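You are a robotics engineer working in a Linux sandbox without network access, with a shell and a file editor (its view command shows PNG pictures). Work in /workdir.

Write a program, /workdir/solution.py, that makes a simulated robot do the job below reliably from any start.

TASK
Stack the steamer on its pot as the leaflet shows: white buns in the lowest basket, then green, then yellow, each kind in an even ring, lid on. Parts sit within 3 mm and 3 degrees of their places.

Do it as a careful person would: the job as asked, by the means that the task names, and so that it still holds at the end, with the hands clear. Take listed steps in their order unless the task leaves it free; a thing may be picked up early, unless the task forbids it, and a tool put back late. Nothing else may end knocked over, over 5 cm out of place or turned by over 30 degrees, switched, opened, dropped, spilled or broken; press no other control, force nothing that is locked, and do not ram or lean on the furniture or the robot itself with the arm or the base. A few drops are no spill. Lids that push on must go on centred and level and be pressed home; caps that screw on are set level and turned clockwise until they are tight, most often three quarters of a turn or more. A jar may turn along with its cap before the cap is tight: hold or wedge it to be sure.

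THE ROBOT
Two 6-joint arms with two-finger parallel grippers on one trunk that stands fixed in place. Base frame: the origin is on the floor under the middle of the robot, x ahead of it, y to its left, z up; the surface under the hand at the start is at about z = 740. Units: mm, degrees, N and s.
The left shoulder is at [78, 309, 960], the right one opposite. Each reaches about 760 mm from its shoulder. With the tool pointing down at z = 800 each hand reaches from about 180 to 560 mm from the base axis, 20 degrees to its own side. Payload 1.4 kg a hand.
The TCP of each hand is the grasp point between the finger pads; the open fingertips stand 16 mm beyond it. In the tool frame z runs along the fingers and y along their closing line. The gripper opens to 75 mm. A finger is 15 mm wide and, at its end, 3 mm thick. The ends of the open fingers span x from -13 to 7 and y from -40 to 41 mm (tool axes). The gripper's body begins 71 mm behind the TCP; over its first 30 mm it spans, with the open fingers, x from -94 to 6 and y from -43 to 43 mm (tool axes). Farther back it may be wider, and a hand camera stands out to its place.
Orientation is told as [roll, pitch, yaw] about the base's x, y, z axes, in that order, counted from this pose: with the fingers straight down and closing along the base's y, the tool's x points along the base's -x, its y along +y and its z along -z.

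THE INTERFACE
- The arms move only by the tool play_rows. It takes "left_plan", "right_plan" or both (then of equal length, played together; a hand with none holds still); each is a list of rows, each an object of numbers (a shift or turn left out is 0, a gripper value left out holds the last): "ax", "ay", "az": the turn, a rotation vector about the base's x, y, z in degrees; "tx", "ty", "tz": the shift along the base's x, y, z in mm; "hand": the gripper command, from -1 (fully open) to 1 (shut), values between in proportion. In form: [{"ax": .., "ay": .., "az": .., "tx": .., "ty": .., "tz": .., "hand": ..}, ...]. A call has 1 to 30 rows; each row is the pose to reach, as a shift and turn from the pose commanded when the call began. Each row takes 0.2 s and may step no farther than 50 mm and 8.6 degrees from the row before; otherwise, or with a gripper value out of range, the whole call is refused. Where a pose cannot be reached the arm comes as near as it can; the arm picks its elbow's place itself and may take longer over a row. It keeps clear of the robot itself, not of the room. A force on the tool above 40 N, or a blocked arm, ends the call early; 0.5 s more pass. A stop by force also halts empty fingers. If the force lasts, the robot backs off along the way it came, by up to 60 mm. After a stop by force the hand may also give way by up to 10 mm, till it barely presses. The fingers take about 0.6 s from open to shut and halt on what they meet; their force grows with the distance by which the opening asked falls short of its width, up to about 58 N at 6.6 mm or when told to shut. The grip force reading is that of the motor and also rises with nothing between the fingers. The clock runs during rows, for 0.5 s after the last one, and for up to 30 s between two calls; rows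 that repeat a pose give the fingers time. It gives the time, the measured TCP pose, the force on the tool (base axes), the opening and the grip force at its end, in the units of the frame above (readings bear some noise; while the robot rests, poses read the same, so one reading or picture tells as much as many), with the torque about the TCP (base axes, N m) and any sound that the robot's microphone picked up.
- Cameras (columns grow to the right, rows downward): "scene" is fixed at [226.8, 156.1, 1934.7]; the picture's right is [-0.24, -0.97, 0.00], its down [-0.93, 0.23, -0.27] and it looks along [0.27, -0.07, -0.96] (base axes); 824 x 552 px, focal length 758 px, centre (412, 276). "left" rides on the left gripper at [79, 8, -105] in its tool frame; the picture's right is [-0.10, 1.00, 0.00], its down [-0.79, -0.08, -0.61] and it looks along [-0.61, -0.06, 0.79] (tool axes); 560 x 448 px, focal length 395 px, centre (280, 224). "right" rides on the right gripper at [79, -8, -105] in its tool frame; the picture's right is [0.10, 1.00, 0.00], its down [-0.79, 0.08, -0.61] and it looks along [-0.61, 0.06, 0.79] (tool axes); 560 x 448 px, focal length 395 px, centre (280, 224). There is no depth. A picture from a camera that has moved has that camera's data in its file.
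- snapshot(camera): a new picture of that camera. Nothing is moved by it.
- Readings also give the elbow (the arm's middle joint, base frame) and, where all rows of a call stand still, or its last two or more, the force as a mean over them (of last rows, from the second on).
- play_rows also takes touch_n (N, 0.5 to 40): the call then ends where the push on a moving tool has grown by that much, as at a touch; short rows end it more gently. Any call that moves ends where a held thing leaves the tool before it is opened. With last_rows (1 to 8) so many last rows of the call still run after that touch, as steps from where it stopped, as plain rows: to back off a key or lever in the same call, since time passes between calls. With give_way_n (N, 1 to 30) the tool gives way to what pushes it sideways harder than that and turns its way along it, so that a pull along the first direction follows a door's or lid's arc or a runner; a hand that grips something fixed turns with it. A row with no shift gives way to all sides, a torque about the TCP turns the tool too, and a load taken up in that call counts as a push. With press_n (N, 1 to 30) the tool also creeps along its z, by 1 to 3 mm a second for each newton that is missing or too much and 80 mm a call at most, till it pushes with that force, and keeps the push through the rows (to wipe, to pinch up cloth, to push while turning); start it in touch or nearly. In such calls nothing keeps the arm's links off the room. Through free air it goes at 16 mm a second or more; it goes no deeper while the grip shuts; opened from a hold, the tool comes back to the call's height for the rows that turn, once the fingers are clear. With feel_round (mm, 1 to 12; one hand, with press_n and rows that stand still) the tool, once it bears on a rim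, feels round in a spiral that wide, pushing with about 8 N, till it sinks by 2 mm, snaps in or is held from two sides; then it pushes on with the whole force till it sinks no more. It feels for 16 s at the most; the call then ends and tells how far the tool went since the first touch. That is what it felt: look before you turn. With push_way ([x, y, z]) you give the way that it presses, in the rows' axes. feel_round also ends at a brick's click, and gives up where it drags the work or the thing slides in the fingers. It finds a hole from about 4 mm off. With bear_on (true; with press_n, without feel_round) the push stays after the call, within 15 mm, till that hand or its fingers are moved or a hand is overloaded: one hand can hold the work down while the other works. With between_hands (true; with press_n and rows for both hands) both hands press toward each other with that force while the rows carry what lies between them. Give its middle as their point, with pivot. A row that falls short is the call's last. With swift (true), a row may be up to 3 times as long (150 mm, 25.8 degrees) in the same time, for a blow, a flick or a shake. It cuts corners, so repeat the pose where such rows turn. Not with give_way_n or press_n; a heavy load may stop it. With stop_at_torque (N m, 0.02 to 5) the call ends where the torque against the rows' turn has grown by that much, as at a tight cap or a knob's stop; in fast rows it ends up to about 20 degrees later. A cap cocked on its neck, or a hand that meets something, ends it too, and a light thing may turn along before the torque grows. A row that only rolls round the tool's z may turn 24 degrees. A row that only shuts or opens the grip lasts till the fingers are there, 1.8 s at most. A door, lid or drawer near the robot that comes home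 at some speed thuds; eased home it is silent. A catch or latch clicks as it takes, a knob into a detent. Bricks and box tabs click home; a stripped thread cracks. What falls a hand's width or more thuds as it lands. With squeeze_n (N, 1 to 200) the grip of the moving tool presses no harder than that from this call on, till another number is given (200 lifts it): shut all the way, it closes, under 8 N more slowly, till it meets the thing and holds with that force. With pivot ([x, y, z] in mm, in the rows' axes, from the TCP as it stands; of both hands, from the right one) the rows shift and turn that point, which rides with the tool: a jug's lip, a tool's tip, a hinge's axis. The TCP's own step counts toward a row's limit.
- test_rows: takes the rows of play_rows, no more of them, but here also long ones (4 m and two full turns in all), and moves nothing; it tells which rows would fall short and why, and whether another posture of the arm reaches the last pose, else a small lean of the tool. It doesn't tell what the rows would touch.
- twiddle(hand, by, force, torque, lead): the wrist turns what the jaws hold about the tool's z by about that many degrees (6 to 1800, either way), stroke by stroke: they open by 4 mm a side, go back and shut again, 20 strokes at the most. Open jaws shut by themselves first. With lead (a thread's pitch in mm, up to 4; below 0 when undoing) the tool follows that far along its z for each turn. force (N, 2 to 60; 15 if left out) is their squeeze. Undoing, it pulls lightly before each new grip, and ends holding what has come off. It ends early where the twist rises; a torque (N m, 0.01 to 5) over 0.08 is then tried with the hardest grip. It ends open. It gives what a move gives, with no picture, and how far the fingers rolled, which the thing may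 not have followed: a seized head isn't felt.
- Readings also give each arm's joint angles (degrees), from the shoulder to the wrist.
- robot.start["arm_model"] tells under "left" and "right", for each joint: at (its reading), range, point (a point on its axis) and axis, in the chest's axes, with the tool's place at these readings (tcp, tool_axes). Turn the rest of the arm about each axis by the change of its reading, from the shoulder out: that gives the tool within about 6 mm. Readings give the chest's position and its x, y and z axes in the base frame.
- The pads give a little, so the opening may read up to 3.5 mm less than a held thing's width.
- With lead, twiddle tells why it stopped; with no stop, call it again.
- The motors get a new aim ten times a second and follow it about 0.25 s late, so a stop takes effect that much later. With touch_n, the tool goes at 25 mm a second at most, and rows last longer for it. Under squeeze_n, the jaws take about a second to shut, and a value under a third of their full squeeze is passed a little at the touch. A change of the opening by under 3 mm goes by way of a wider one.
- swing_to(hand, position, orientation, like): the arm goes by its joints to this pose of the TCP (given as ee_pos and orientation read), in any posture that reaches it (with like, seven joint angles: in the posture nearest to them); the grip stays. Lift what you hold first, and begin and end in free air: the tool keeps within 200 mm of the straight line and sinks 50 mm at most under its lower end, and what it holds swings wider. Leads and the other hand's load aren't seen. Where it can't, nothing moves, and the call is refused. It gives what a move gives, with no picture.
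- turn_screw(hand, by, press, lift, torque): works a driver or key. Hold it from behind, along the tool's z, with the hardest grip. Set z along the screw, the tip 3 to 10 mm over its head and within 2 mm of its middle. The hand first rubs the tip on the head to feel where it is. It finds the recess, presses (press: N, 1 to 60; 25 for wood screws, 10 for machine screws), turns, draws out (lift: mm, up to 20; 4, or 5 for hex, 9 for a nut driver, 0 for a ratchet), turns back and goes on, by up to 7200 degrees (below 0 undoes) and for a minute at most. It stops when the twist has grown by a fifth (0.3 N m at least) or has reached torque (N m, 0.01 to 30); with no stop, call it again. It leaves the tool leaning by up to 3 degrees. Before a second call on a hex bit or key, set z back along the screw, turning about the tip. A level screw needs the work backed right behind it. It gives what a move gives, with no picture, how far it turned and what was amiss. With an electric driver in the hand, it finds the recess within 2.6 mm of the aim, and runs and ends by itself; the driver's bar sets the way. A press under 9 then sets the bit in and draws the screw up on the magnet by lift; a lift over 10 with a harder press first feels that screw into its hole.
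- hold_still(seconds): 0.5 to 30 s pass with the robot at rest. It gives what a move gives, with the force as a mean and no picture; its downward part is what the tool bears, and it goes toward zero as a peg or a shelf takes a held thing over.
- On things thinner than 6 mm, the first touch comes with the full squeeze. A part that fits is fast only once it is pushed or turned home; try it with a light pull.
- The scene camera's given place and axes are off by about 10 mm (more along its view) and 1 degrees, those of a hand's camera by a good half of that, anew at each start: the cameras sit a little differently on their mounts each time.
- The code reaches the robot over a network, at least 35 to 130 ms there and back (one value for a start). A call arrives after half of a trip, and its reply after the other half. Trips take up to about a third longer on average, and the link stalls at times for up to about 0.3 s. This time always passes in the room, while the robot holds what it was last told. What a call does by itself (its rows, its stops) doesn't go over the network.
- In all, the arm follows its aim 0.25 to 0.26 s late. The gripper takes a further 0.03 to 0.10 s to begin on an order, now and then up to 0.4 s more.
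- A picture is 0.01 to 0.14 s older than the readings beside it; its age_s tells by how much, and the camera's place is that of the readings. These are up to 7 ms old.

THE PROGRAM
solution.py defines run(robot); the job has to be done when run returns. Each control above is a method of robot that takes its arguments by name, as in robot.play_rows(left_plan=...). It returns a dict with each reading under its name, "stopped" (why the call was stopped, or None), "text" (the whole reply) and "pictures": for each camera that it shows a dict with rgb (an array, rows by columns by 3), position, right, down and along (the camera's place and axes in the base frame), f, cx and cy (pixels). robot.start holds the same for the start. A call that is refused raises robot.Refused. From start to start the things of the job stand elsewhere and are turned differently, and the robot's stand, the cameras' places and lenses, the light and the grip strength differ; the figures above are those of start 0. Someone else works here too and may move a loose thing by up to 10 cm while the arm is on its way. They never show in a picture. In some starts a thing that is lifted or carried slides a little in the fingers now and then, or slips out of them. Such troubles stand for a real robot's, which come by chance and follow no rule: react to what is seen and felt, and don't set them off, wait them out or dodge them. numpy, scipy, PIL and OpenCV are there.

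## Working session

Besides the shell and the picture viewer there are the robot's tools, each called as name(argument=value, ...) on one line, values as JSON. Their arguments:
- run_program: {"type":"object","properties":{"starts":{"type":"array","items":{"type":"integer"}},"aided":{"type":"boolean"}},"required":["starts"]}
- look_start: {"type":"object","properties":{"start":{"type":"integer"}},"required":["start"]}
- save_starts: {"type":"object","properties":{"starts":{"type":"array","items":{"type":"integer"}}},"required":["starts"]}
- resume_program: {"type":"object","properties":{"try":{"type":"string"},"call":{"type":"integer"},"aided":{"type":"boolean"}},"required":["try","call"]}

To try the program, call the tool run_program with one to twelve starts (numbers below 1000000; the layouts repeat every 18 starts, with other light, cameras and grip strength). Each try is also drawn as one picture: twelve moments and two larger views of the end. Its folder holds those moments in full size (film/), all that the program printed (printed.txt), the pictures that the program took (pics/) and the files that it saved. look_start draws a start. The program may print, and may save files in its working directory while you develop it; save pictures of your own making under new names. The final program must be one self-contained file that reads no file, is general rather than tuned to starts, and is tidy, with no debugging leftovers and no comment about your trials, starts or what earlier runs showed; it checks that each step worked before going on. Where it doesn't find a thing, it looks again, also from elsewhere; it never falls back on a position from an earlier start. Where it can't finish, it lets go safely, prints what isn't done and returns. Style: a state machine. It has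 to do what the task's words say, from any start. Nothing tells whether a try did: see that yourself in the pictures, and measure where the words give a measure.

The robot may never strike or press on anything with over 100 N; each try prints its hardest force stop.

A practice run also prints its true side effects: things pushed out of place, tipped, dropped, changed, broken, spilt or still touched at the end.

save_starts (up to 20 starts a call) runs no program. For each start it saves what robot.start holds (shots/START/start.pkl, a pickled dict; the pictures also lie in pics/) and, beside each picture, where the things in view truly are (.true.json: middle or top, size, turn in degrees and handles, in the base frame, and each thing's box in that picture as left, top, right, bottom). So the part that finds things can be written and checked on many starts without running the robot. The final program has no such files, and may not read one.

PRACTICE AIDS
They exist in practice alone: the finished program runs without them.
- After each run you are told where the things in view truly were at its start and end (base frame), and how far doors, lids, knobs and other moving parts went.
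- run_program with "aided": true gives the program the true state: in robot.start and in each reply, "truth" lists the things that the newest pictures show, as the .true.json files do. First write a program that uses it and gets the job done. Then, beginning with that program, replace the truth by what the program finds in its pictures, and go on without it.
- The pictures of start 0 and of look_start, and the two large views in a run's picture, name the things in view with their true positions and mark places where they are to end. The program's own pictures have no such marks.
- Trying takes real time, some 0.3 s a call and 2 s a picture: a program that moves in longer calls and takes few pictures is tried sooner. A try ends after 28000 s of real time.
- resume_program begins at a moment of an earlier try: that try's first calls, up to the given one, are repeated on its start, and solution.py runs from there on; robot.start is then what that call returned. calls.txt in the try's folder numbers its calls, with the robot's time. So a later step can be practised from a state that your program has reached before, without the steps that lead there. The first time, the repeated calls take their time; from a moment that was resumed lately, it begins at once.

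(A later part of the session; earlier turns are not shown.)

```bash
cd /workdir; sed -n 231,560p dev/src/h_job.py; cat dev/src/z_dev.py
```

```text
        """Takes the pot's place and the line of its handles from near by."""
        self.use("left")
        pot = self.world.of_kind("pot")[0]
        pot.plain_headings = 0
        for slant, enough in ((28, 2), (36, 2), (20, 2), (44, 1)):
            self.look_at(pot.middle - 45 * heading(wrap(pot.yaw, 180)), 240, slant, wide=slant == 20)
            if pot.plain_headings >= enough:
                self.world.top = pot
                dbg_hook(self)  #DBG
                return self.choose
        self.world.things.remove(pot)
        raise Trouble("the pot and its handles do not show")

    def choose(self):
        """Picks the next part, the hand and the grip."""
        world, left = self.world, self.hands["left"]
        if self.setbacks > MOST_SETBACKS or self.dead_ends > MOST_DEAD_ENDS or self.takes > MOST_TAKES:
            return self.give_up
        if self.stack_lost:
            return self.find_stack
        if set(world.missing()) - set(self.sought):
            return self.search
        if world.top is None and world.of_kind("pot"):
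            return self.measure_pot
        if world.top and world.top.kind == "lid":
            return self.finish
        goal, things = self.next_goal() if world.top else (None, [])
        things.sort(key=lambda thing: thing.apart(left.kinematics.base) * (-1 if thing.kind in OUTLINES else 1))
        for self.thing in things:
            if self.thing.doubted and not world.in_stack(self.thing.middle):
                return self.examine
        sound = [thing for thing in things if not (thing.doubted or thing.tipped)]
        for least in (2.5, 1.0, -0.5):
            options = chain(((thing, self.direct(thing, goal, least)) for thing in sound),
                            ((thing, self.relay(thing, goal, least)) for thing in sound[::-1]
                             if least < 0 or not world.in_stack(thing.middle)),
                            ((thing, self.righting(thing, least)) for thing in things if thing not in sound))
            for thing, plan in options:
                if plan:
                    return self._chosen(thing, *plan)
        world.things = [thing for thing in world.things if thing not in things]
        self.sought, self.dead_ends = [], self.dead_ends + 1
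        raise Trouble("the next part is not found or cannot be gripped")

    def _chosen(self, thing, name, grip, goal):
        self.use(name)
        if goal.kind in OUTLINES and goal.base and thing.apart(goal.middle) < 5:
            # The arm errs in part as it did the last time at that place.
            again = self.goal.base and np.linalg.norm(goal.offset - self.goal.offset) < 9
            miss = (thing.middle - goal.middle) @ about(2, goal.base.yaw) * [1, 1, 0]
            self.aim_off = np.clip(self.aim_off - 0.4 * miss, -1.5, 1.5) if again else np.zeros(3)
            self.replaced.append(goal.offset)
        elif goal.kind in OUTLINES or goal.kind != (self.goal and self.goal.kind):
            self.aim_off = np.zeros(3)
        self.thing, self.grip, self.goal = thing, grip, goal
        self.takes += 1
        dbg('CHOSEN', name, thing.kind, thing.middle.round(1), 'tool', tool_text(grip[1]), 'goal', goal.middle.round(1), goal.yaw)  #DBG
        return self.take

    def take(self):
        """Looks at the chosen part from just above it, grips it and lifts it."""
        hand, world, thing, (offset, axes, upright) = self.hand, self.world, self.thing, self.grip
        kind, planned, planned_yaw = thing.kind, thing.middle, thing.yaw
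        rise = rise_at(world, kind, planned) + (0 if kind in OUTLINES else 20)
        thing.failed_grips.append(axes)
        hand.grip(opening_at(world, kind, planned))
        self.travel_to(planned + offset + rise * UP, axes)
        if thing not in self.look(inside=world.in_stack(planned)):
            return self.inspect
        room = world.clearance(*hand.body(hand.model.solve(thing.middle + offset, axes)[0], hand.width), thing)
        if room < -1.5 or thing.apart(planned) > 6 or (kind in RIMS and abs(wrap(thing.yaw - planned_yaw, 180)) > 3):
            thing.failed_grips.clear()
            return self.choose
        error = self.lower(thing.middle + offset, axes, (rise / 2, 8), across=1.0)
        dbg_pose(self, 'before grip', error.round(1))  #DBG
        if abs(error).max() > 3.2:
            raise Trouble("the hand does not get to the part")
        hand.grip(0, squeeze_n=SQUEEZE[kind])
        hand.take_hold(thing, upright)
        dbg_pose(self, 'gripped')  #DBG
        world.things.remove(thing)
        position, axes = hand.pose
        hand.slide(position + rise_at(world, kind, planned) * UP, axes)
        self.stack_sighted = False
        if not hand.holds():
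            raise Trouble("the part is not in the hand")
        if kind in RIMS:
            self.view()
        return self.sight_stack if kind in RIMS and self.goal.base else self.carry

    def inspect(self):
        """Looks from farther off for a part that was not where it should be."""
        thing = self.thing
        self.hand.grip(75)
        if thing not in self.look_at(thing.middle, 280, 25, wide=thing.kind in RIMS,
                                     inside=self.world.in_stack(thing.middle)):
            self.world.things.remove(thing)
        raise Trouble("the part was not where it had been seen")

    def examine(self):
        """Looks at a doubted bun from two sides, to tell whether it is there and how it lies."""
        thing, views = self.thing, []
        self.use("left" if thing.apart(self.hands["left"].kinematics.base) < 560 else self.nearest_hands(thing)[0].name)
        self.hand.grip(75)
        outward = bearing(thing.middle - self.hand.kinematics.base)
        for side, distance, slant in ((-60, 210, 45), (60, 210, 45), (0, 210, 45), (0, 300, 20)):
            if (len(views) < 2 and self.try_travel(viewpoints(self.world, self.hand, thing.middle, distance, slant,
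                                                              heading(outward + side)))
                    and thing in self.look(lost=[thing.kind])):
                views.append(self.last_view)
        if not views:
            self.world.things.remove(thing)
            raise Trouble("a bun was not where it had been seen")
        thing.axis, thing.doubted = bun_axis(views, thing.kind, thing.middle), False
        thing.stands_at(*self.world.surface(thing.middle))
        return self.choose

    def over_goal(self):
        """Settles how the held part is to be turned; returns the tool's pose above its place."""
        self.yaw = plan_set_down(self.world, self.hand, self.goal.middle, self.goal.yaw)
        if self.yaw is None:
            raise Trouble("the part cannot be set down as it is held")
        return self.placing(rise_at(self.world, self.goal.kind, self.goal.middle) * UP)

    def sight_stack(self):
        """Looks past the held part at the top of the stack, from near its place or else from farther off."""
        for up in (0, 100):
            if (self.try_travel(peeps(self.world, self.hand, self.last_view, *self.over_goal(), up))
                    and self.world.top in self.look(wide=up > 0, inside=up > 0)):
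                self.stack_sighted = True
                return self.carry
        self.stack_lost = True
        raise Trouble("the stack is not in its place")

    def find_stack(self):
        """Looks for the top of the stack with an empty hand."""
        top = self.world.top
        self.use("left")
        self.hand.grip(75)
        for distance, slant in ((260, 15), (340, 25), (400, 35)):
            if top in self.look_at(top.middle, distance, slant, wide=True, inside=True):
                self.stack_lost = False
                return self.choose
        raise Trouble("the stack does not show")

    def carry(self):
        """Brings the held part over its place and looks at both."""
        goal = self.goal
        self.travel_to(*self.over_goal())
        seen = self.look()
        if goal.base and not (goal.base in seen or self.stack_sighted):
            return self.sight_stack
        return self.seat if goal.base and goal.kind in RIMS else self.set_down

    def set_down(self):
        """Lowers the held part till it nearly stands."""
        rise = rise_at(self.world, self.goal.kind, self.goal.middle)
        error = self.lower(*self.placing(1.0 * UP), (rise / 2, 8), point=self.hand.hold.middle,
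                           across=0.6, up=0.9, tries=10, rests=1)
        dbg_pose(self, 'set down', error.round(1))  #DBG
        if error[2] > 4:
            self.hand.slide(*self.placing(rise * UP))
            raise Trouble("the part does not get down to its place")
        return self.release

    def seat(self):
        """Dips one side of a part's foot into the rim below, moves it home and levels it."""
        hand, hold = self.hand, self.hand.hold
        # Moves across the arm's reach keep their height best.
        away = unit((self.goal.middle - self.placing(0)[0]) * [1, 1, 0] if hold.kind == "basket"
                    else np.cross(self.goal.middle - hand.kinematics.base, UP))

        def dipped(tilt, forward, gap):
            lift = BASKET_RIM[1] * np.sin(np.radians(tilt)) + gap
            return self.placing(forward * away + lift * UP, turn(tilt * np.cross(UP, away)))

        for beyond in (0.7, 2.0, 3.3):
            position, foot = self.placing(0)[0], hold.middle - MIDDLES[hold.kind] * hold.axes[:, 2]
            hand.settle(*dipped(6, -3.5, FOOT + 2), point=foot, across=0.7, up=1.5, tries=4)
            dbg_pose(self, 'above seat')  #DBG
            for stage in ((6, -3.5, 0), (6, beyond, 0), (3, beyond, 0)):
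                hand.slide(*dipped(*stage))
            for _ in range(3):
                hand.slide(*dipped(0, beyond, -1.5))
                high = hand.pose[0][2] - position[2]
                if high < 1.5 or hand.lag() > 7:
                    break
            dbg_pose(self, 'pressed', (hand.pose[0] - position).round(1))  #DBG
            if high < 2.5:
                error = hand.settle(*self.placing(2 * UP), point=foot, across=0.45, up=1.2, tries=5)
                dbg_pose(self, 'seated', error.round(1))  #DBG
                return self.release
            hand.slide(*dipped(0, 0, FOOT + 10))
            self.view()
        raise Trouble("the part does not sink into the rim")

    def release(self):
        """Opens the fingers a little and draws them up."""
        hand, world, goal, hold = self.hand, self.world, self.goal, self.hand.hold
        position, axes = hand.pose
        hand.grip(OPEN_TO_LEAVE[goal.kind])
        dbg_pose(self, 'released')  #DBG
        hand.hold = None
        self.thing = world.add(goal.kind, position + axes @ hold.middle)
        self.thing.suppose(position + axes @ hold.middle, bearing(axes @ hold.axes[:, 0]))
        self.thing.doubted = hold.doubted
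        if goal.kind in OUTLINES or not goal.base:
            self.thing.stands_at(*world.surface(goal.middle))
        hand.slide(position + 12 * UP, axes, 6)
        hand.slide(position + rise_at(world, goal.kind, goal.middle) * UP, axes)
        if goal.base is None:
            return self.choose
        return self.check_buns if goal.kind in OUTLINES else self.check_seat

    def check_buns(self):
        """Looks into the top basket till every bun in it has shown."""
        world = self.world
        self.hand.grip(75)
        unseen = [bun for bun in world.of_kind(self.goal.kind) if world.in_stack(bun.middle)]
        for bun in unseen:
            world.belief.loosen(bun.indices[:2], 1.0)
        for distance, slant in ((240, 18), (280, 6), (260, 26)):
            seen = self.look_at(world.top.middle - 30 * UP, distance, slant, wide=slant < 10, inside=True)
            dbg('CHECK', self.goal.kind, [(t.middle - min((s.middle for s in self.slots()), key=t.apart)).round(1).tolist() for t in seen if t.kind == self.goal.kind and world.in_stack(t.middle)])  #DBG
            unseen = [bun for bun in unseen if bun not in seen]
            if not unseen:
                return self.choose
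        dbg('UNSEEN', [b.middle.round(1) for b in unseen])  #DBG
        world.things = [thing for thing in world.things if thing not in unseen]
        raise Trouble("a bun does not show in the basket")

    def check_seat(self):
        """Looks whether the part just put on the stack lies level, centred and in line."""
        world, thing, goal, below = self.world, self.thing, self.goal, self.world.top
        self.hand.grip(75)
        with world.leaving_out(below):
            seen = any(thing in self.look_at(thing.middle - 10 * UP, distance, slant, wide=slant > 25)
                       and thing.plain_headings for distance, slant in ((215, 20), (250, 10), (300, 30)))
        turned = wrap(thing.yaw - below.yaw - self.pot_in_top[2], 180)
        pot = below.middle + about(2, below.yaw) @ np.r_[self.pot_in_top[:2], 0]
        dbg('CHECK', goal.kind, seen, (thing.middle - goal.middle).round(1), 'from pot', (thing.middle - pot)[:2].round(1), round(turned, 1), thing.axis.round(3))  #DBG
        if not (seen and thing.axis[2] == 1 and abs(thing.middle[2] - goal.middle[2]) < 2.5
                and thing.apart(goal.middle) < 5):
            raise Trouble("the part does not sit in the rim")
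        if (abs(turned) > widened(YAW_TOLERANCE, self.seat_retries)
                or thing.apart(pot) > widened(CENTRE_TOLERANCE, self.seat_retries)):
            miss = np.r_[((thing.middle - goal.middle) @ about(2, below.yaw))[:2], wrap(thing.yaw - goal.yaw, 180)]
            self.aim_off = np.clip(self.aim_off - 0.6 * miss, -1.5, 1.5)
            self.seat_retries += 1
            raise Trouble("the part does not sit true on the stack")
        self.pot_in_top = np.r_[((pot - thing.middle) @ about(2, thing.yaw))[:2], -turned]
        self.replaced, self.seat_retries = [], 0
        world.pile_on(thing)
        return self.choose

    def search(self):
        """Looks for missing parts: in the stack, and then over the table, from where one was lost."""
        world = self.world
        spots = world.CELLS[::10, ::10].reshape(-1, 3)
        away = np.stack([np.linalg.norm((spots - self.hands[name].kinematics.base)[:, :2], axis=1) for name in HANDS])
        left_over = (away.min(0) < REACH) & (spots[:, 0] > 170)
        if world.layers:
            self.use("left")
            self.hand.grip(75)
            self.look_at(world.top.middle - 30 * UP, 260, 15, wide=True, inside=True, lost=world.missing())
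        near = self.hand.pose[0] if self.lost_at is None else self.lost_at
        while world.missing() and left_over.any():
            other_hand = away[HANDS.index(self.hand.name)] > 600
            index = np.argmin(np.linalg.norm(spots - near, axis=1) + 150 * other_hand + 9999 * ~left_over)
            self.use(HANDS[np.argmin(away[:, index])] if other_hand[index] else self.hand.name)
            self.hand.grip(75)
            if self.try_travel(viewpoints(world, self.hand, spots[index], 340, 15)):
                self.look(wide=any(kind in RIMS for kind in world.missing()), lost=world.missing())
                left_over &= ~world.shows(self.last_view, spots)
            left_over &= np.linalg.norm(spots - spots[index], axis=1) > 60
        self.sought, self.lost_at = world.missing(), None
        return self.choose

    def recover(self):
        """Lifts the hand clear after a setback and has it put aside what it still holds."""
        hand, world = self.hand, self.world
        position, axes = hand.pose
        hand.slide(position + 15 * UP, axes)
        dbg_after(self)  #DBG
        if hand.hold and not hand.holds():
            hand.hold, self.lost_at = None, position
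        if not hand.hold:
            return self.choose
        for place in self.free_places(hand.hold.kind, position):
            if plan_set_down(world, hand, place, None) is not None:
                self.goal = Goal(hand.hold.kind, place)
                return self.carry
        return self.give_up

    def give_up(self):
        """Lets go of what is held on whatever lies under it, and tells what is left to do."""
        hand, world = self.hand, self.world
        with suppress(Trouble, self.refusal):
            position, axes = hand.pose
            if hand.hold:
                lowest = (position + hand.hold.points() @ axes.T)[:, 2].min()
                hand.slide(position + (TABLE_Z - lowest) * UP, axes, 5, touch_n=8)
                hand.grip(OPEN_TO_TAKE[hand.hold.kind])
                hand.hold = None
                hand.slide(hand.pose[0] + 50 * UP, axes)
            self.park()
        steps = [step for kind, _, _ in LAYERS for step in (f"the basket for the {kind} buns", f"the {kind} buns")]
        done = max(2 * world.layers - 1, 0)
        print(f"Not done: {', '.join(steps[done:] + ['the lid'])}. Last trouble: {self.last_trouble}.")
        return None

    def finish(self):
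        self.park()
        print("The steamer is stacked and filled.")
        return None


def run(robot):
    robot = dbg_robot(robot)  #DBG
    Job(robot).run()


# ---- development only
import pickle as _pickle, time as _time
_LOG = open('debug.txt', 'w'); _CALLS = [0, 0.0, None]; _N = [0]
_NM = {'white': 'pork bun', 'green': 'spinach bun', 'yellow': 'open dumpling', 'pot': 'steamer pot', 'basket': 'bamboo basket', 'lid': 'bamboo lid'}
def dbg(*a):
    print('[%d %.0f %.0f]' % (_CALLS[0], _CALLS[1], _time.process_time()), *a, file=_LOG, flush=True)
def tool_text(axes):
    z, y, x = Rotation.from_matrix(axes @ TOOL_DOWN).as_euler('ZYX', degrees=True)
    return '(%.0f %.0f %.0f)' % (z, -y, x)
class _Robot:
    def __init__(s, r): s.r = r; s.start = r.start; s.Refused = r.Refused; s.f = open('calls.pkl', 'wb'); _pickle.dump(('start', {}, _plain(r.start)), s.f)
    def __getattr__(s, n):
        def call(**k):
            o = getattr(s.r, n)(**k); _CALLS[0] += 1; _CALLS[1] = o.get('t', _CALLS[1]); _CALLS[2] = o.get('truth', _CALLS[2])
            if 't' in o: _CALLS[3:] = [o]
            if o.get('sound') or 'ound' in o.get('text', ''): dbg('SOUND', [l for l in o['text'].splitlines() if 'ound' in l])
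            _pickle.dump((n, k, _plain(o)), s.f); s.f.flush(); return o
        return call
def _plain(o):
    o = dict(o)
    if 'pictures' in o: o['pictures'] = {c: {k: v for k, v in p.items() if k != 'rgb'} for c, p in o['pictures'].items()}
    return o
def dbg_robot(r): return _Robot(r)
_VIEWS = open('views.pkl', 'wb')
def dbg_view(job, view):
    h = job.hand; _N[0] += 1
    _pickle.dump(dict(call=_CALLS[0], hand=h.name, f=view.f, position=view.position, axes=view.axes, grey=view.grey, width=h.width, angles=h.angles, pose=h.pose, mount=h.mount,
        hold=h.hold and dict(h.hold.__dict__), things=[(t.kind, t.middle, t.yaw, t.axis, t is job.world.top) for t in job.world.things], truth=_CALLS[2]), _VIEWS); _VIEWS.flush()
    job._before = h.pose
def dbg_seen(job, view, seen):
    p, R = job.hand.pose
    dbg(' look', job.hand.name, p.round(0), tool_text(R), 'jump', (p - job._before[0]).round(1), rotvec_of(R @ job._before[1].T).round(1), ''.join(t.kind[0] for t in seen))
    if _CALLS[2]:
        E = []
        for t in seen:
            c = [np.r_[x['centre'][:2], x['foot_top_z'][0] + MIDDLES[t.kind], x['yaw']] for x in _CALLS[2] if x['name'] == _NM[t.kind]]
            if c:
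                c = min(c, key=lambda c: np.linalg.norm(c[:3] - t.middle))
                if np.linalg.norm(c[:3] - t.middle) < 40 and job.world.in_stack(t.middle): E.append((t.kind[0], c.tolist(), (t.middle - c[:3]).round(1).tolist()) + ((round(float(wrap(t.yaw - c[3] - 90, 180)), 1),) if t.kind not in OUTLINES else ()))
        if E: dbg('   truth', *E)
def dbg_pose(job, tag, *more):
    h = job.hand; p, R = h.pose; o = _CALLS[3]
    dbg('  ' + tag, p.round(1), tool_text(R), 'w', h.width, o[h.name + '_gripper_force'], 'F', o[h.name + '_wrist_force'], 'lag', (h.commanded[0] - h.read[0]).round(1), *more, *([('held', (p + R @ h.hold.middle).round(1).tolist())] if h.hold else []))
def dbg_world(job):
    for t in job.world.things: dbg('  thing', t.kind, t.middle.round(1), round(t.yaw, 1))
    dbg('  trays', [(c.round(0).tolist(), round(bearing(m[:, 0]))) for c, m in job.world.trays])
    for h in job.hands.values(): dbg('  errors', h.name, job.world.belief.mean[h.model.indices].round(1).tolist(), h.mount[0].round(1), h.mount_support)
    _pickle.dump(dict(mean=job.world.belief.mean, cov=job.world.belief.cov, things=[(t.kind, t.indices) for t in job.world.things], trays=job.world.trays, table=job.world.table, mounts={n: h.mount for n, h in job.hands.items()}), open('world.pkl', 'wb'))
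def dbg_hook(job): pass
def dbg_after(job): pass
```

```bash
cd /workdir; cat dev/cases.py dev/sh.py dev/log.sh dev/part.sh dev/t24.py; cat dev/place.py; ls runs/015_start38 | head -20; cp -r dev/src dev/src_015
```

```text
import sys,re; sys.path.insert(0,'/workdir/dev')
from show import *
def takes(run):
    """(call of the look in take, kind, middle, ok)"""
    L=open('/workdir/runs/%s/debug.txt'%run).read().splitlines(); out=[]
    for i,l in enumerate(L):
        if 'CHOSEN' in l:
            m=re.search(r'CHOSEN (\w+) (\w+) \[([^\]]*)\]',l)
            for j in range(i+2,min(i+30,len(L))):
                if 'STATE' in L[j]: break
                if ' look ' in L[j]:
                    nxt=[x for x in L[j:j+6] if 'STATE' in x]
                    out.append((int(L[j].split()[0][1:]),m.group(2),np.array(m.group(3).split(),float),not(nxt and 'inspect' in nxt[0]))); break
    return out
_C={}
def gv(run,call):
    if run not in _C: _C[run]=(files('/workdir/runs/'+run),{v['call']:v for v in unpickle('/workdir/runs/%s/views.pkl'%run)})
    F,VV=_C[run]; V=VV[call]
    v=View(pic(F[call]),V['grey']); v.position,v.axes=V['position'],V['axes']
    v.hide(*[V['pose'][0]+h@V['pose'][1].T for h in hand_hulls(V['width'])])
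    if V['hold']: v.hide(V['pose'][0]+(V['hold']['middle']+silhouette(V['hold']['kind'])@V['hold']['axes'].T)@V['pose'][1].T)
    return v,V
RUNS=lambda p:sorted(r for r in os.listdir('/workdir/runs') if r.startswith(p))
"""sh.py cols scale run:call ... [raw]"""
import sys; sys.path.insert(0,'/workdir/dev')
from show import *
ims=[]; pre='015'
for a in sys.argv[3:]:
    if a=='raw': continue
    if ':' not in a: pre=a; continue
    s,c=a.split(':')
    for x in c.split(','):
        im=draw('/workdir/runs/%s_start%s'%(pre,s),int(x),'raw' not in sys.argv); cv2.putText(im,s,(500,20),0,0.7,(255,0,0),2); ims.append(im)
mont(ims,'/tmp/m.png',int(sys.argv[1]),float(sys.argv[2]))
#!/bin/bash
# brief log
grep -E "CHOSEN|TROUBLE|CUT|CHECK|moved|turned|UNSEEN|route score|STATE (search|give|insp|fin)" runs/$1/debug.txt | cut -c1-${2:-170}
#!/bin/bash
# dev/part.sh run from to [width]
grep '^\[' runs/$1/debug.txt | awk -F'[][ ]' -v a=$2 -v b=$3 '$2>=a && $2<=b' | grep -v "STATE" | sed -E 's/ +/ /g' | cut -c1-${4:-200}
"""old against new bun detection on recorded views"""
import sys; sys.path.insert(0,'/workdir/dev')
from show import *
src=''.join(open(f).read() for f in sorted(glob.glob('/workdir/dev/src_013/[a-c]_*.py'))); O={}; exec(''.join(l for l in src.splitlines(True) if '#DBG' not in l),O)
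tot=np.zeros(4,int); D=[]; S=[]
for run in sys.argv[1:]:
    Vs=unpickle(run+'/views.pkl'); F=files(run)
    for V in Vs[:10]+Vs[10::3]:
        v=View(pic(F[V['call']]),V['grey']); v.position,v.axes=V['position'],V['axes']
        v.hide(*[V['pose'][0]+h@V['pose'][1].T for h in hand_hulls(V['width'])])
        if V['hold']: continue
        top=[t for t in V['things'] if t[4]]
        rims=[t[1] for t in V['things'] if t[0] in RIMS]
        jobs=[(k,742,lambda p:130<p[0]<800 and np.linalg.norm(p-v.position)<650 and all(np.hypot(*(p-r)[:2])>70 for r in rims),0.2,0.55) for k in OUTLINES]
        if top and top[0][0]=='basket':
            m=top[0][1]; jobs.append((['white','green','yellow'][int(round((m[2]-862)/47))],m[2]-43,lambda p:np.hypot(*(p-m)[:2])<64,0.1,0.4))
        for k,z,w,sl,ls in jobs:
            if sl==0.1: v.keep(m+rim_points(65,0,48))
            a=O['find_buns'](v,k,z,w,[],sl,ls); b=find_buns(v,k,z,w,[],False,sl,ls)
            for x in a:
                y=[y for y in b if np.linalg.norm(np.cross(y.origin-x.origin,unit(x.origin-v.position)))<6]
                if y: tot[0]+=1; D.append(np.linalg.norm(np.cross(y[0].origin-x.origin,unit(x.origin-v.position)))); S.append((x.support,y[0].support))
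                else: tot[1]+=1; print('only old',run,V['call'],k,x.origin.round(),round(x.support,2),round(x.seen,2))
            for y in b:
                if not any(np.linalg.norm(np.cross(y.origin-x.origin,unit(x.origin-v.position)))<6 for x in a): tot[2]+=1; print('only new',run,V['call'],k,y.origin.round(),round(y.support,2),round(y.seen,2))
print(tot,np.percentile(D,[50,90,99]).round(2),np.percentile(S,[5,25,50],axis=0).round(2).T)
"""python3 dev/place.py run... : bun placements: where it ended against where the hand believed it held it"""
import sys; sys.path.insert(0,'/workdir/dev')
from show import *
import re
np.set_printoptions(precision=1,suppress=True,linewidth=200)
def nums(s): return np.array([float(x) for x in re.findall(r'-?\d+\.?\d*',s)])
for run in sys.argv[1:]:
    F='runs/'+run; VV=unpickle(F+'/views.pkl'); L=open(F+'/debug.txt').read().splitlines()
    print(run)
    hold=None
    for i,l in enumerate(L):
        if ' CHOSEN' in l: chosen=l; hold=None
        if '  hold white' in l or '  hold green' in l or '  hold yellow' in l: hold=l
        if ' gripped ' in l: gr=l
        if ' set down ' in l: sd=l
        if ' released ' in l and 'basket' not in chosen and 'lid' not in chosen:
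            call=int(l[1:].split()[0]); kind=chosen.split('CHOSEN')[1].split()[1]
            held=nums(sd.split('held')[1]); rel=nums(l.split('held')[1]); tool=nums(re.search(r'\((.*?)\)',sd).group(1))
            nxt=[V for V in VV if V['call']>call]
            if len(nxt)<2: continue
            T=[t for t in nxt[1]['things'] if t[0]==kind]
            if not T: continue
            t=min(T,key=lambda t:np.linalg.norm(t[1]-held))
            R=tool_axes(*tool); d=t[1]-held
            fw=heading(tool[0]); sidew=np.cross(UP,fw)
            h=hold.split('hold')[1] if hold else ''
            hn=nums(h)
            print(call,kind[0],tool,'err fw %.1f side %.1f z %.1f'%(d@fw,d@sidew,d[2]),'| shift fw %.1f side %.1f z %.1f'%((rel-held)@fw,(rel-held)@sidew,(rel-held)[2]),'| hold',hn[:3],'fit-hold',hn[3:6]-hn[:3],hn[6:].round(2).tolist(),'w',re.search(r' w (\S+)',gr).group(1))
calls.pkl
calls.txt
debug.txt
film
film.png
pics
printed.txt
solution.py
views.pkl
world.pkl
```

```bash
cd /workdir; for s in 38 39 40 41 44 45 46 48 50 51 52 53; do echo "== $s"; grep -h "TROUBLE" runs/015_start$s/debug.txt | sed 's/^\[[0-9 ]*\] //' | cut -c1-70 | sort | uniq -c | sort -rn; tail -1 runs/015_start$s/debug.txt | cut -c1-40; done
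```

```text
== 38
      6 TROUBLE the part was not where it had been seen 
      3 TROUBLE the hand does not get to the part 
      1 TROUBLE the next part is not found or cannot be gripped 
      1 TROUBLE a bun was not where it had been seen 
[909 1435 283] STATE finish
== 39
     17 TROUBLE the arm was stopped on its way 
      3 TROUBLE the part was not where it had been seen 
      2 TROUBLE the part does not sit in the rim 
      1 TROUBLE the stack is not in its place 
      1 TROUBLE the part does not get down to its place 
      1 TROUBLE a bun was not where it had been seen 
      1 TROUBLE a bun does not show in the basket 
[961 1642 314] CUT left None ['left hand
== 40
      2 TROUBLE the part was not where it had been seen 
      2 TROUBLE the arm was stopped on its way 
      2 TROUBLE no clear way for the arm 
      1 TROUBLE the part does not sit true on the stack 
      1 TROUBLE the hand does not get to the part 
[911 1570 264] STATE finish
== 41
     11 TROUBLE the part was not where it had been seen 
      5 TROUBLE a bun was not where it had been seen 
      3 TROUBLE the part does not sit true on the stack 
      3 TROUBLE list.remove(x): x not in list Traceback (most recent call last
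      1 TROUBLE the hand does not get to the part 
[1551 2699 533] STATE give_up
== 44
     16 TROUBLE the part was not where it had been seen 
      5 TROUBLE a bun was not where it had been seen 
      4 TROUBLE the next part is not found or cannot be gripped 
      1 TROUBLE the arm was stopped on its way 
[894 1731 754] STATE give_up
== 45
      1 TROUBLE the part was not where it had been seen 
      1 TROUBLE the part is not in the hand 
      1 TROUBLE the part does not sit true on the stack 
[716 1100 166] STATE finish
== 46
      8 TROUBLE the part was not where it had been seen 
      8 TROUBLE the part does not get down to its place 
[918 1448 220] STATE finish
== 48
     14 TROUBLE the part was not where it had been seen 
      3 TROUBLE a bun was not where it had been seen 
      2 TROUBLE no clear way for the arm 
      1 TROUBLE the part is not in the hand 
      1 TROUBLE the part does not sit true on the stack 
      1 TROUBLE the part does not get down to its place 
      1 TROUBLE the next part is not found or cannot be gripped 
      1 TROUBLE the hand does not get to the part 
      1 TROUBLE list.remove(x): x not in list Traceback (most recent call last
[1492 2595 448] STATE give_up
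== 50
      3 TROUBLE the part was not where it had been seen 
      1 TROUBLE the part does not sit true on the stack 
      1 TROUBLE list.remove(x): x not in list Traceback (most recent call last
[984 1609 249] STATE finish
== 51
     23 TROUBLE the part does not get down to its place 
      3 TROUBLE the part does not sit true on the stack 
      2 TROUBLE a bun was not where it had been seen 
      1 TROUBLE list.remove(x): x not in list Traceback (most recent call last
[1061 1638 311]   slide [ 0.4  0.4 50.2]
== 52
      5 TROUBLE the next part is not found or cannot be gripped 
      1 TROUBLE the part was not where it had been seen 
      1 TROUBLE the part is not in the hand 
      1 TROUBLE the part does not sit true on the stack 
[711 1277 298] STATE give_up
== 53
      1 TROUBLE a bun was not where it had been seen 
[598 953 173] STATE finish
```

```bash
cd /workdir; for s in 41 48 50 51; do grep -h -A12 "list.remove" runs/015_start$s/debug.txt | grep -E "File|in " | head -8 | cut -c1-150; echo; done; python3 dev/place.py 015_start38 015_start45 015_start53 | cut -c1-190
```

```text
[860 1433 236] TROUBLE list.remove(x): x not in list Traceback (most recent call last):
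  File "solution.py", line 1723, in run
  File "solution.py", line 1998, in inspect
ValueError: list.remove(x): x not in list
[1007 1720 334] TROUBLE list.remove(x): x not in list Traceback (most recent call last):
  File "solution.py", line 1723, in run
  File "solution.py", line 1998, in inspect
ValueError: list.remove(x): x not in list

[1273 2201 387] TROUBLE list.remove(x): x not in list Traceback (most recent call last):
  File "solution.py", line 1723, in run
  File "solution.py", line 1982, in take
ValueError: list.remove(x): x not in list

[739 1220 209] TROUBLE list.remove(x): x not in list Traceback (most recent call last):
  File "solution.py", line 1723, in run
  File "solution.py", line 1982, in take
ValueError: list.remove(x): x not in list

[815 1329 256] TROUBLE list.remove(x): x not in list Traceback (most recent call last):
  File "solution.py", line 1723, in run
  File "solution.py", line 1982, in take
ValueError: list.remove(x): x not in list

015_start38
91 w [-39.  10.   0.] err fw 1.0 side 0.3 z -1.6 | shift fw -0.2 side -0.3 z -0.5 | hold [-0.3  0.   7. ] fit-hold [ 0.9  0.2 -0.3] [0.78, 0.64] w 31.7
115 w [-39.   5.  -0.] err fw -0.3 side 0.5 z -0.3 | shift fw -0.0 side -0.1 z 0.3 | hold [-1.7 -0.   5.4] fit-hold [ 2.5 -0.1 -2.5] [0.74, 0.62] w 32.2
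139 w [-90.  40.  -7.] err fw 3.1 side -0.5 z -1.1 | shift fw 0.7 side -1.2 z -1.2 | hold [-0.2 -0.6 10.7] fit-hold [-0.4  0.2  0.7] [0.77, 0.7] w 32.1
160 w [18.  4.  1.] err fw 1.3 side -0.3 z -1.1 | shift fw 0.1 side -1.2 z -2.1 | hold [0.1 0.  7.1] fit-hold [-0.3  0.9  1.2] [0.51, 0.66] w 31.9
226 w [38. 53.  6.] err fw -1.0 side 1.2 z -1.2 | shift fw -1.2 side 0.1 z -1.4 | hold [ 0.9  0.4 12.6] fit-hold [-0.2 -0.1 -1. ] [0.86, 0.73] w 32.0
247 w [45. 40.  7.] err fw -0.5 side -0.6 z -0.1 | shift fw 0.1 side -0.2 z -0.5 | hold [-1.9  0.6 10.1] fit-hold [0.3 0.  0.3] [0.72, 0.7] w 32.2
275 w [ 66. -10.  -7.] err fw 0.9 side 2.4 z -1.2 | shift fw -0.1 side 0.4 z -0.5 | hold [-0.7 -0.7  8.2] fit-hold [-1.3  0.  -1.9] [1.0, 0.62] w 32.0
309 w [-63.  41.   0.] err fw 0.6 side -0.6 z -0.6 | shift fw -0.5 side 0.1 z -0.8 | hold [0.2 0.  9.2] fit-hold [1.9 0.2 0.2] [0.78, 0.73] w 32.4
336 w [-72.  10.   7.] err fw 0.5 side -0.2 z -0.2 | shift fw -1.0 side 0.2 z -1.1 | hold [-0.2  0.8  8.3] fit-hold [ 1.4  0.  -0.4] [0.95, 0.66] w 31.5
358 w [33. 15. -0.] err fw 0.6 side 0.8 z -0.8 | shift fw 0.3 side -0.1 z 0.0 | hold [-1.4 -0.   5. ] fit-hold [ 1.4  0.3 -1.5] [0.83, 0.62] w 32.2
502 w [-42.  55.   7.] err fw 1.1 side -0.2 z -0.6 | shift fw 1.6 side 0.8 z 1.4 | hold [ 4.7  0.4 13.5] fit-hold [ 0.7 -0.1 -0.6] [0.87, 0.79] w 30.8
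564 g [-30.   0.   7.] err fw 0.5 side 0.0 z -0.5 | shift fw 0.2 side 0.4 z 0.5 | hold [-0.1  0.7  5.6] fit-hold [ 1.5  0.1 -0.4] [0.89, 0.62] w 31.7
584 g [12. 10. -7.] err fw 1.6 side 0.9 z -1.6 | shift fw -0.5 side 0.4 z -1.0 | hold [-0.6 -0.7  8.1] fit-hold [ 0.9  0.2 -1.2] [1.0, 0.64] w 31.9
603 g [42. 10.  7.] err fw -0.3 side -0.2 z -2.0 | shift fw -0.2 side 0.4 z -1.1 | hold [-1.5  0.7  8.8] fit-hold [ 2.4  0.1 -2.7] [0.86, 0.68] w 32.1
626 g [45. 45. -0.] err fw 0.0 side 0.6 z -0.1 | shift fw 0.1 side 0.1 z 0.0 | hold [-1.8  0.   8.9] fit-hold [ 0.8 -0.2 -0.7] [0.86, 0.66] w 32.1
646 g [-60.  30.  -7.] err fw 1.1 side 0.5 z -0.3 | shift fw 1.2 side 0.8 z -0.1 | hold [ 0.1 -0.6 10.9] fit-hold [ 0.2  0.1 -0.5] [0.88, 0.71] w 32.0
673 g [ 3. -0. -7.] err fw -0.2 side -0.3 z -1.1 | shift fw -0.0 side -0.2 z 0.0 | hold [-0.2 -0.7  7.8] fit-hold [ 2.   0.1 -1.9] [0.78, 0.66] w 32.0
697 g [30. 45.  0.] err fw 1.1 side -0.0 z -0.8 | shift fw -0.3 side -0.3 z -0.5 | hold [-1.3  0.   9.1] fit-hold [-0.2  0.1  0.7] [0.87, 0.68] w 32.2
751 y [-3. 15. -0.] err fw 0.3 side 0.1 z -1.0 | shift fw -0.3 side -0.1 z -1.2 | hold [-1.9 -0.   9.5] fit-hold [-0.1 -0.2  0.2] [0.71, 0.55] w 30.1
784 y [57. 45.  0.] err fw 0.8 side 1.3 z -0.3 | shift fw 0.4 side 0.7 z -0.1 | hold [-1.3  0.  11.2] fit-hold [ 0.  -0.2  0.9] [0.84, 0.57] w 30.4
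811 y [-69.  45.  -0.] err fw -0.4 side 0.9 z -0.2 | shift fw 0.4 side -0.5 z 0.0 | hold [ 2.1 -0.  11.6] fit-hold [0.1 0.  1. ] [0.75, 0.64] w 30.2
839 y [ 3. 30.  0.] err fw 1.1 side 1.1 z -0.8 | shift fw -0.1 side -0.4 z 0.2 | hold [ 0.7  0.  12.4] fit-hold [-1.8  0.2  1.4] [0.62, 0.61] w 29.7
868 y [ 1. 30. -0.] err fw 0.8 side -0.0 z -0.5 | shift fw -0.2 side -0.3 z -0.1 | hold [ 0.6 -0.  11.1] fit-hold [-0.7  0.1  0.9] [0.69, 0.57] w 30.0
015_start45
89 w [-39.  10.  -0.] err fw -0.3 side -0.3 z -0.1 | shift fw -0.7 side -0.1 z 0.1 | hold [ 1.1 -0.  10.8] fit-hold [ 0.9  0.2 -2.5] [0.89, 0.68] w 32.2
128 w [-111.   57.    0.] err fw 0.6 side -0.2 z -0.5 | shift fw -0.2 side 0.6 z 0.5 | hold [ 3.5 -0.  14. ] fit-hold [ 0.6  0.1 -0.6] [0.86, 0.79] w 31.0
153 w [57. 40.  0.] err fw -0.5 side 0.5 z -1.1 | shift fw -0.3 side -0.3 z -2.1 | hold [-0.8  0.   7.7] fit-hold [ 3.1  0.6 -0.5] [0.77, 0.7] w 31.7
178 w [-66.  30.  -0.] err fw -0.2 side -0.1 z -0.5 | shift fw 0.2 side 0.0 z 0.1 | hold [-1.8 -0.   7.7] fit-hold [ 1.7  0.1 -0.9] [0.89, 0.68] w 32.7
197 w [ 0. 30.  0.] err fw 0.1 side 0.1 z -1.1 | shift fw 0.7 side 1.2 z -0.1 | hold [-1.3 -0.   6.9] fit-hold [ 1.   0.1 -1.2] [0.84, 0.66] w 32.7
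255 g [-39.   5.  -0.] err fw -0.3 side 0.8 z -0.1 | shift fw -0.5 side -0.4 z -0.4 | hold [-1.  -0.   4.7] fit-hold [-0.1  0.2 -2.3] [0.82, 0.61] w 32.0
279 g [-120.   53.    7.] err fw -0.3 side -0.3 z -0.1 | shift fw 0.4 side 0.0 z -1.6 | hold [ 6.2  0.4 15.3] fit-hold [ 1.8 -0.3 -1.1] [0.9, 0.86] w 30.1
308 g [48. 45. -0.] err fw 0.8 side 0.7 z -1.5 | shift fw 0.7 side 0.1 z 0.0 | hold [-1.6 -0.   8. ] fit-hold [0.3 0.4 0. ] [0.82, 0.68] w 32.1
337 g [51. 20. -7.] err fw 183.8 side 6.4 z 121.2 | shift fw 0.2 side 0.3 z 0.1 | hold [-0.3 -0.7 11.4] fit-hold [3.4 0.  0.5] [0.95, 0.73] w 31.3
356 g [-57.  40.   0.] err fw 1.5 side 0.4 z -0.6 | shift fw -0.2 side 0.2 z -0.5 | hold [-1.2 -0.   9.2] fit-hold [-0.1  0.  -0.2] [0.92, 0.68] w 31.8
378 g [-53.  40.  -1.] err fw -0.4 side 0.1 z -0.3 | shift fw 0.0 side 0.2 z 0.2 | hold [-2.4 -0.   7.6] fit-hold [ 1.5  0.  -1.5] [0.84, 0.66] w 32.0
401 g [27. 35. -0.] err fw 150.9 side 88.4 z 121.5 | shift fw 0.0 side -0.4 z 0.0 | hold [-2.9 -0.   5.6] fit-hold [-0.3  0.   1. ] [0.89, 0.66] w 32.1
424 g [-0. 30.  0.] err fw 0.7 side 0.6 z -0.8 | shift fw -2.8 side 0.5 z -0.9 | hold [-0.   0.   7.8] fit-hold [ 0.3  0.4 -0.2] [0.87, 0.68] w 32.1
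479 y [-81.  53.   1.] err fw 157.9 side 105.2 z -0.9 | shift fw -0.6 side 0.6 z -0.3 | hold [ 4.4  0.  14.7] fit-hold [ 0.4 -0.  -0.1] [0.78, 0.66] w 29.5
499 y [ 0. 15.  0.] err fw 0.7 side 0.7 z -1.3 | shift fw 0.5 side -0.6 z -0.9 | hold [ 0.7  0.  11.7] fit-hold [ 1.1  0.2 -0.8] [0.61, 0.59] w 29.6
532 y [51. 39. -0.] err fw -0.1 side 0.8 z -1.5 | shift fw -0.4 side -0.2 z 0.0 | hold [-3.4  0.  10.3] fit-hold [-2.5 -0.1  3. ] [0.77, 0.52] w 29.9
555 y [-75.  40.  -0.] err fw 0.1 side 0.1 z -0.2 | shift fw 0.2 side 0.4 z 0.2 | hold [ 1.7  0.  11.1] fit-hold [-0.5 -0.3  0.7] [0.74, 0.61] w 30.4
576 y [ 0. 15. -0.] err fw 0.4 side 0.7 z -0.9 | shift fw 0.3 side -0.3 z -0.1 | hold [ 0.1 -0.  11.4] fit-hold [ 0.8  0.  -0.8] [0.79, 0.59] w 29.7
601 y [105.  53.  -0.] err fw 95.5 side -155.4 z 169.1 | shift fw -0.1 side -0.1 z -0.1 | hold [ 7.1  0.  15.3] fit-hold [-0.9  0.1  2.5] [0.8, 0.71] w 29.0
622 y [-0. 30.  0.] err fw 0.7 side 2.1 z -1.1 | shift fw 0.5 side 0.0 z 0.4 | hold [ 0.6  0.  11.4] fit-hold [-1.2 -0.4  0.9] [0.79, 0.59] w 29.8
015_start53
86 w [-36.   0.   0.] err fw 0.2 side 1.0 z -1.0 | shift fw 0.0 side 0.1 z -0.1 | hold [ 0.2 -0.   3.9] fit-hold [ 0.8 -0.1 -1.2] [0.83, 0.62] w 32.0
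112 w [-90.  40.  -7.] err fw -0.0 side 0.1 z -0.6 | shift fw -0.1 side 0.1 z -0.1 | hold [-0.2 -0.6 11.2] fit-hold [-0.1  0.1 -0.4] [0.82, 0.68] w 31.9
136 w [48. 55.  1.] err fw 1.4 side -0.0 z -1.4 | shift fw 0.5 side 0.5 z -0.4 | hold [ 4.6  0.  14.4] fit-hold [ 0.4  0.1 -0.3] [0.78, 0.79] w 30.3
156 w [45. 40.  7.] err fw 0.3 side -0.2 z -0.5 | shift fw -0.2 side 1.1 z -0.5 | hold [-1.1  0.6 10.7] fit-hold [ 0.2 -0.2  0.5] [0.6, 0.71] w 32.5
189 w [-57.  40.  -0.] err fw 0.4 side -1.2 z -0.4 | shift fw -0.4 side -0.4 z -0.7 | hold [-1.1 -0.   8. ] fit-hold [ 1.6 -0.1 -0.8] [0.81, 0.66] w 32.4
216 w [-6. 30. -0.] err fw 0.8 side 0.6 z -1.4 | shift fw 0.1 side 0.0 z -0.1 | hold [-1.6  0.   6.8] fit-hold [ 1.9 -0.5 -0.6] [0.75, 0.64] w 31.9
275 g [-27.   5.   7.] err fw 0.4 side 0.5 z -0.7 | shift fw 0.0 side -1.6 z -2.1 | hold [-0.8  0.8  9.8] fit-hold [ 2.4  0.  -0.7] [0.92, 0.68] w 31.6
298 g [42. 10. -0.] err fw 1.9 side -0.1 z -0.7 | shift fw -0.7 side 0.7 z -1.6 | hold [-0.4 -0.   6.3] fit-hold [ 1.   0.3 -2.1] [0.85, 0.61] w 32.3
318 g [18. 10. -7.] err fw 0.3 side -0.7 z -0.8 | shift fw 0.2 side 0.2 z 0.0 | hold [-0.2 -0.7  8.3] fit-hold [ 1.6  0.3 -2.4] [0.97, 0.64] w 32.0
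344 g [45. 45.  0.] err fw 2.4 side 1.3 z -1.0 | shift fw -1.2 side 1.9 z -1.4 | hold [-3.2  0.   8.8] fit-hold [ 0.4 -0.5 -0.1] [0.78, 0.64] w 32.0
363 g [51. 40.  0.] err fw -0.8 side -0.6 z -1.5 | shift fw -0.2 side -0.2 z 0.0 | hold [-1.6  0.   8.4] fit-hold [ 1.2  0.2 -1.5] [0.89, 0.64] w 32.3
386 g [45. 45.  0.] err fw -0.1 side -0.9 z -0.4 | shift fw -0.0 side 0.3 z 0.0 | hold [-2.2  0.   7.8] fit-hold [ 0.8  0.3 -1.1] [0.89, 0.66] w 31.9
418 g [-51.  53.  -7.] err fw 1.6 side 0.1 z -0.7 | shift fw 0.0 side 1.3 z 0.3 | hold [ 5.  -0.4 13.4] fit-hold [-0.2  0.2  1.2] [0.89, 0.8] w 30.5
442 g [-3. 30.  7.] err fw 1.2 side 0.1 z -0.7 | shift fw -0.5 side -0.0 z -0.1 | hold [-0.4  0.6  9.5] fit-hold [ 0.3  0.1 -0.3] [0.89, 0.68] w 32.1
491 y [ 0. 15.  0.] err fw 0.1 side -0.1 z -0.3 | shift fw 0.4 side 0.1 z -0.4 | hold [-0.   0.  11.2] fit-hold [-0.3  0.1  0.2] [0.67, 0.59] w 30.3
515 y [58. 40. -1.] err fw -0.2 side -0.5 z -0.4 | shift fw 0.0 side -0.2 z -0.1 | hold [ 1.6 -0.  12. ] fit-hold [-0.9 -0.1  0.2] [0.79, 0.59] w 29.9
536 y [-70.  40.   0.] err fw -1.0 side 0.2 z -1.4 | shift fw 0.2 side -0.6 z -0.5 | hold [ 2.2 -0.  11.4] fit-hold [-0.5  0.   0.3] [0.82, 0.59] w 30.3
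559 y [ 0. 25. -0.] err fw 0.2 side 0.0 z -0.5 | shift fw -1.0 side 0.9 z -0.2 | hold [-0.4 -0.  11. ] fit-hold [-0.7 -0.6  0.6] [0.76, 0.59] w 29.5
```

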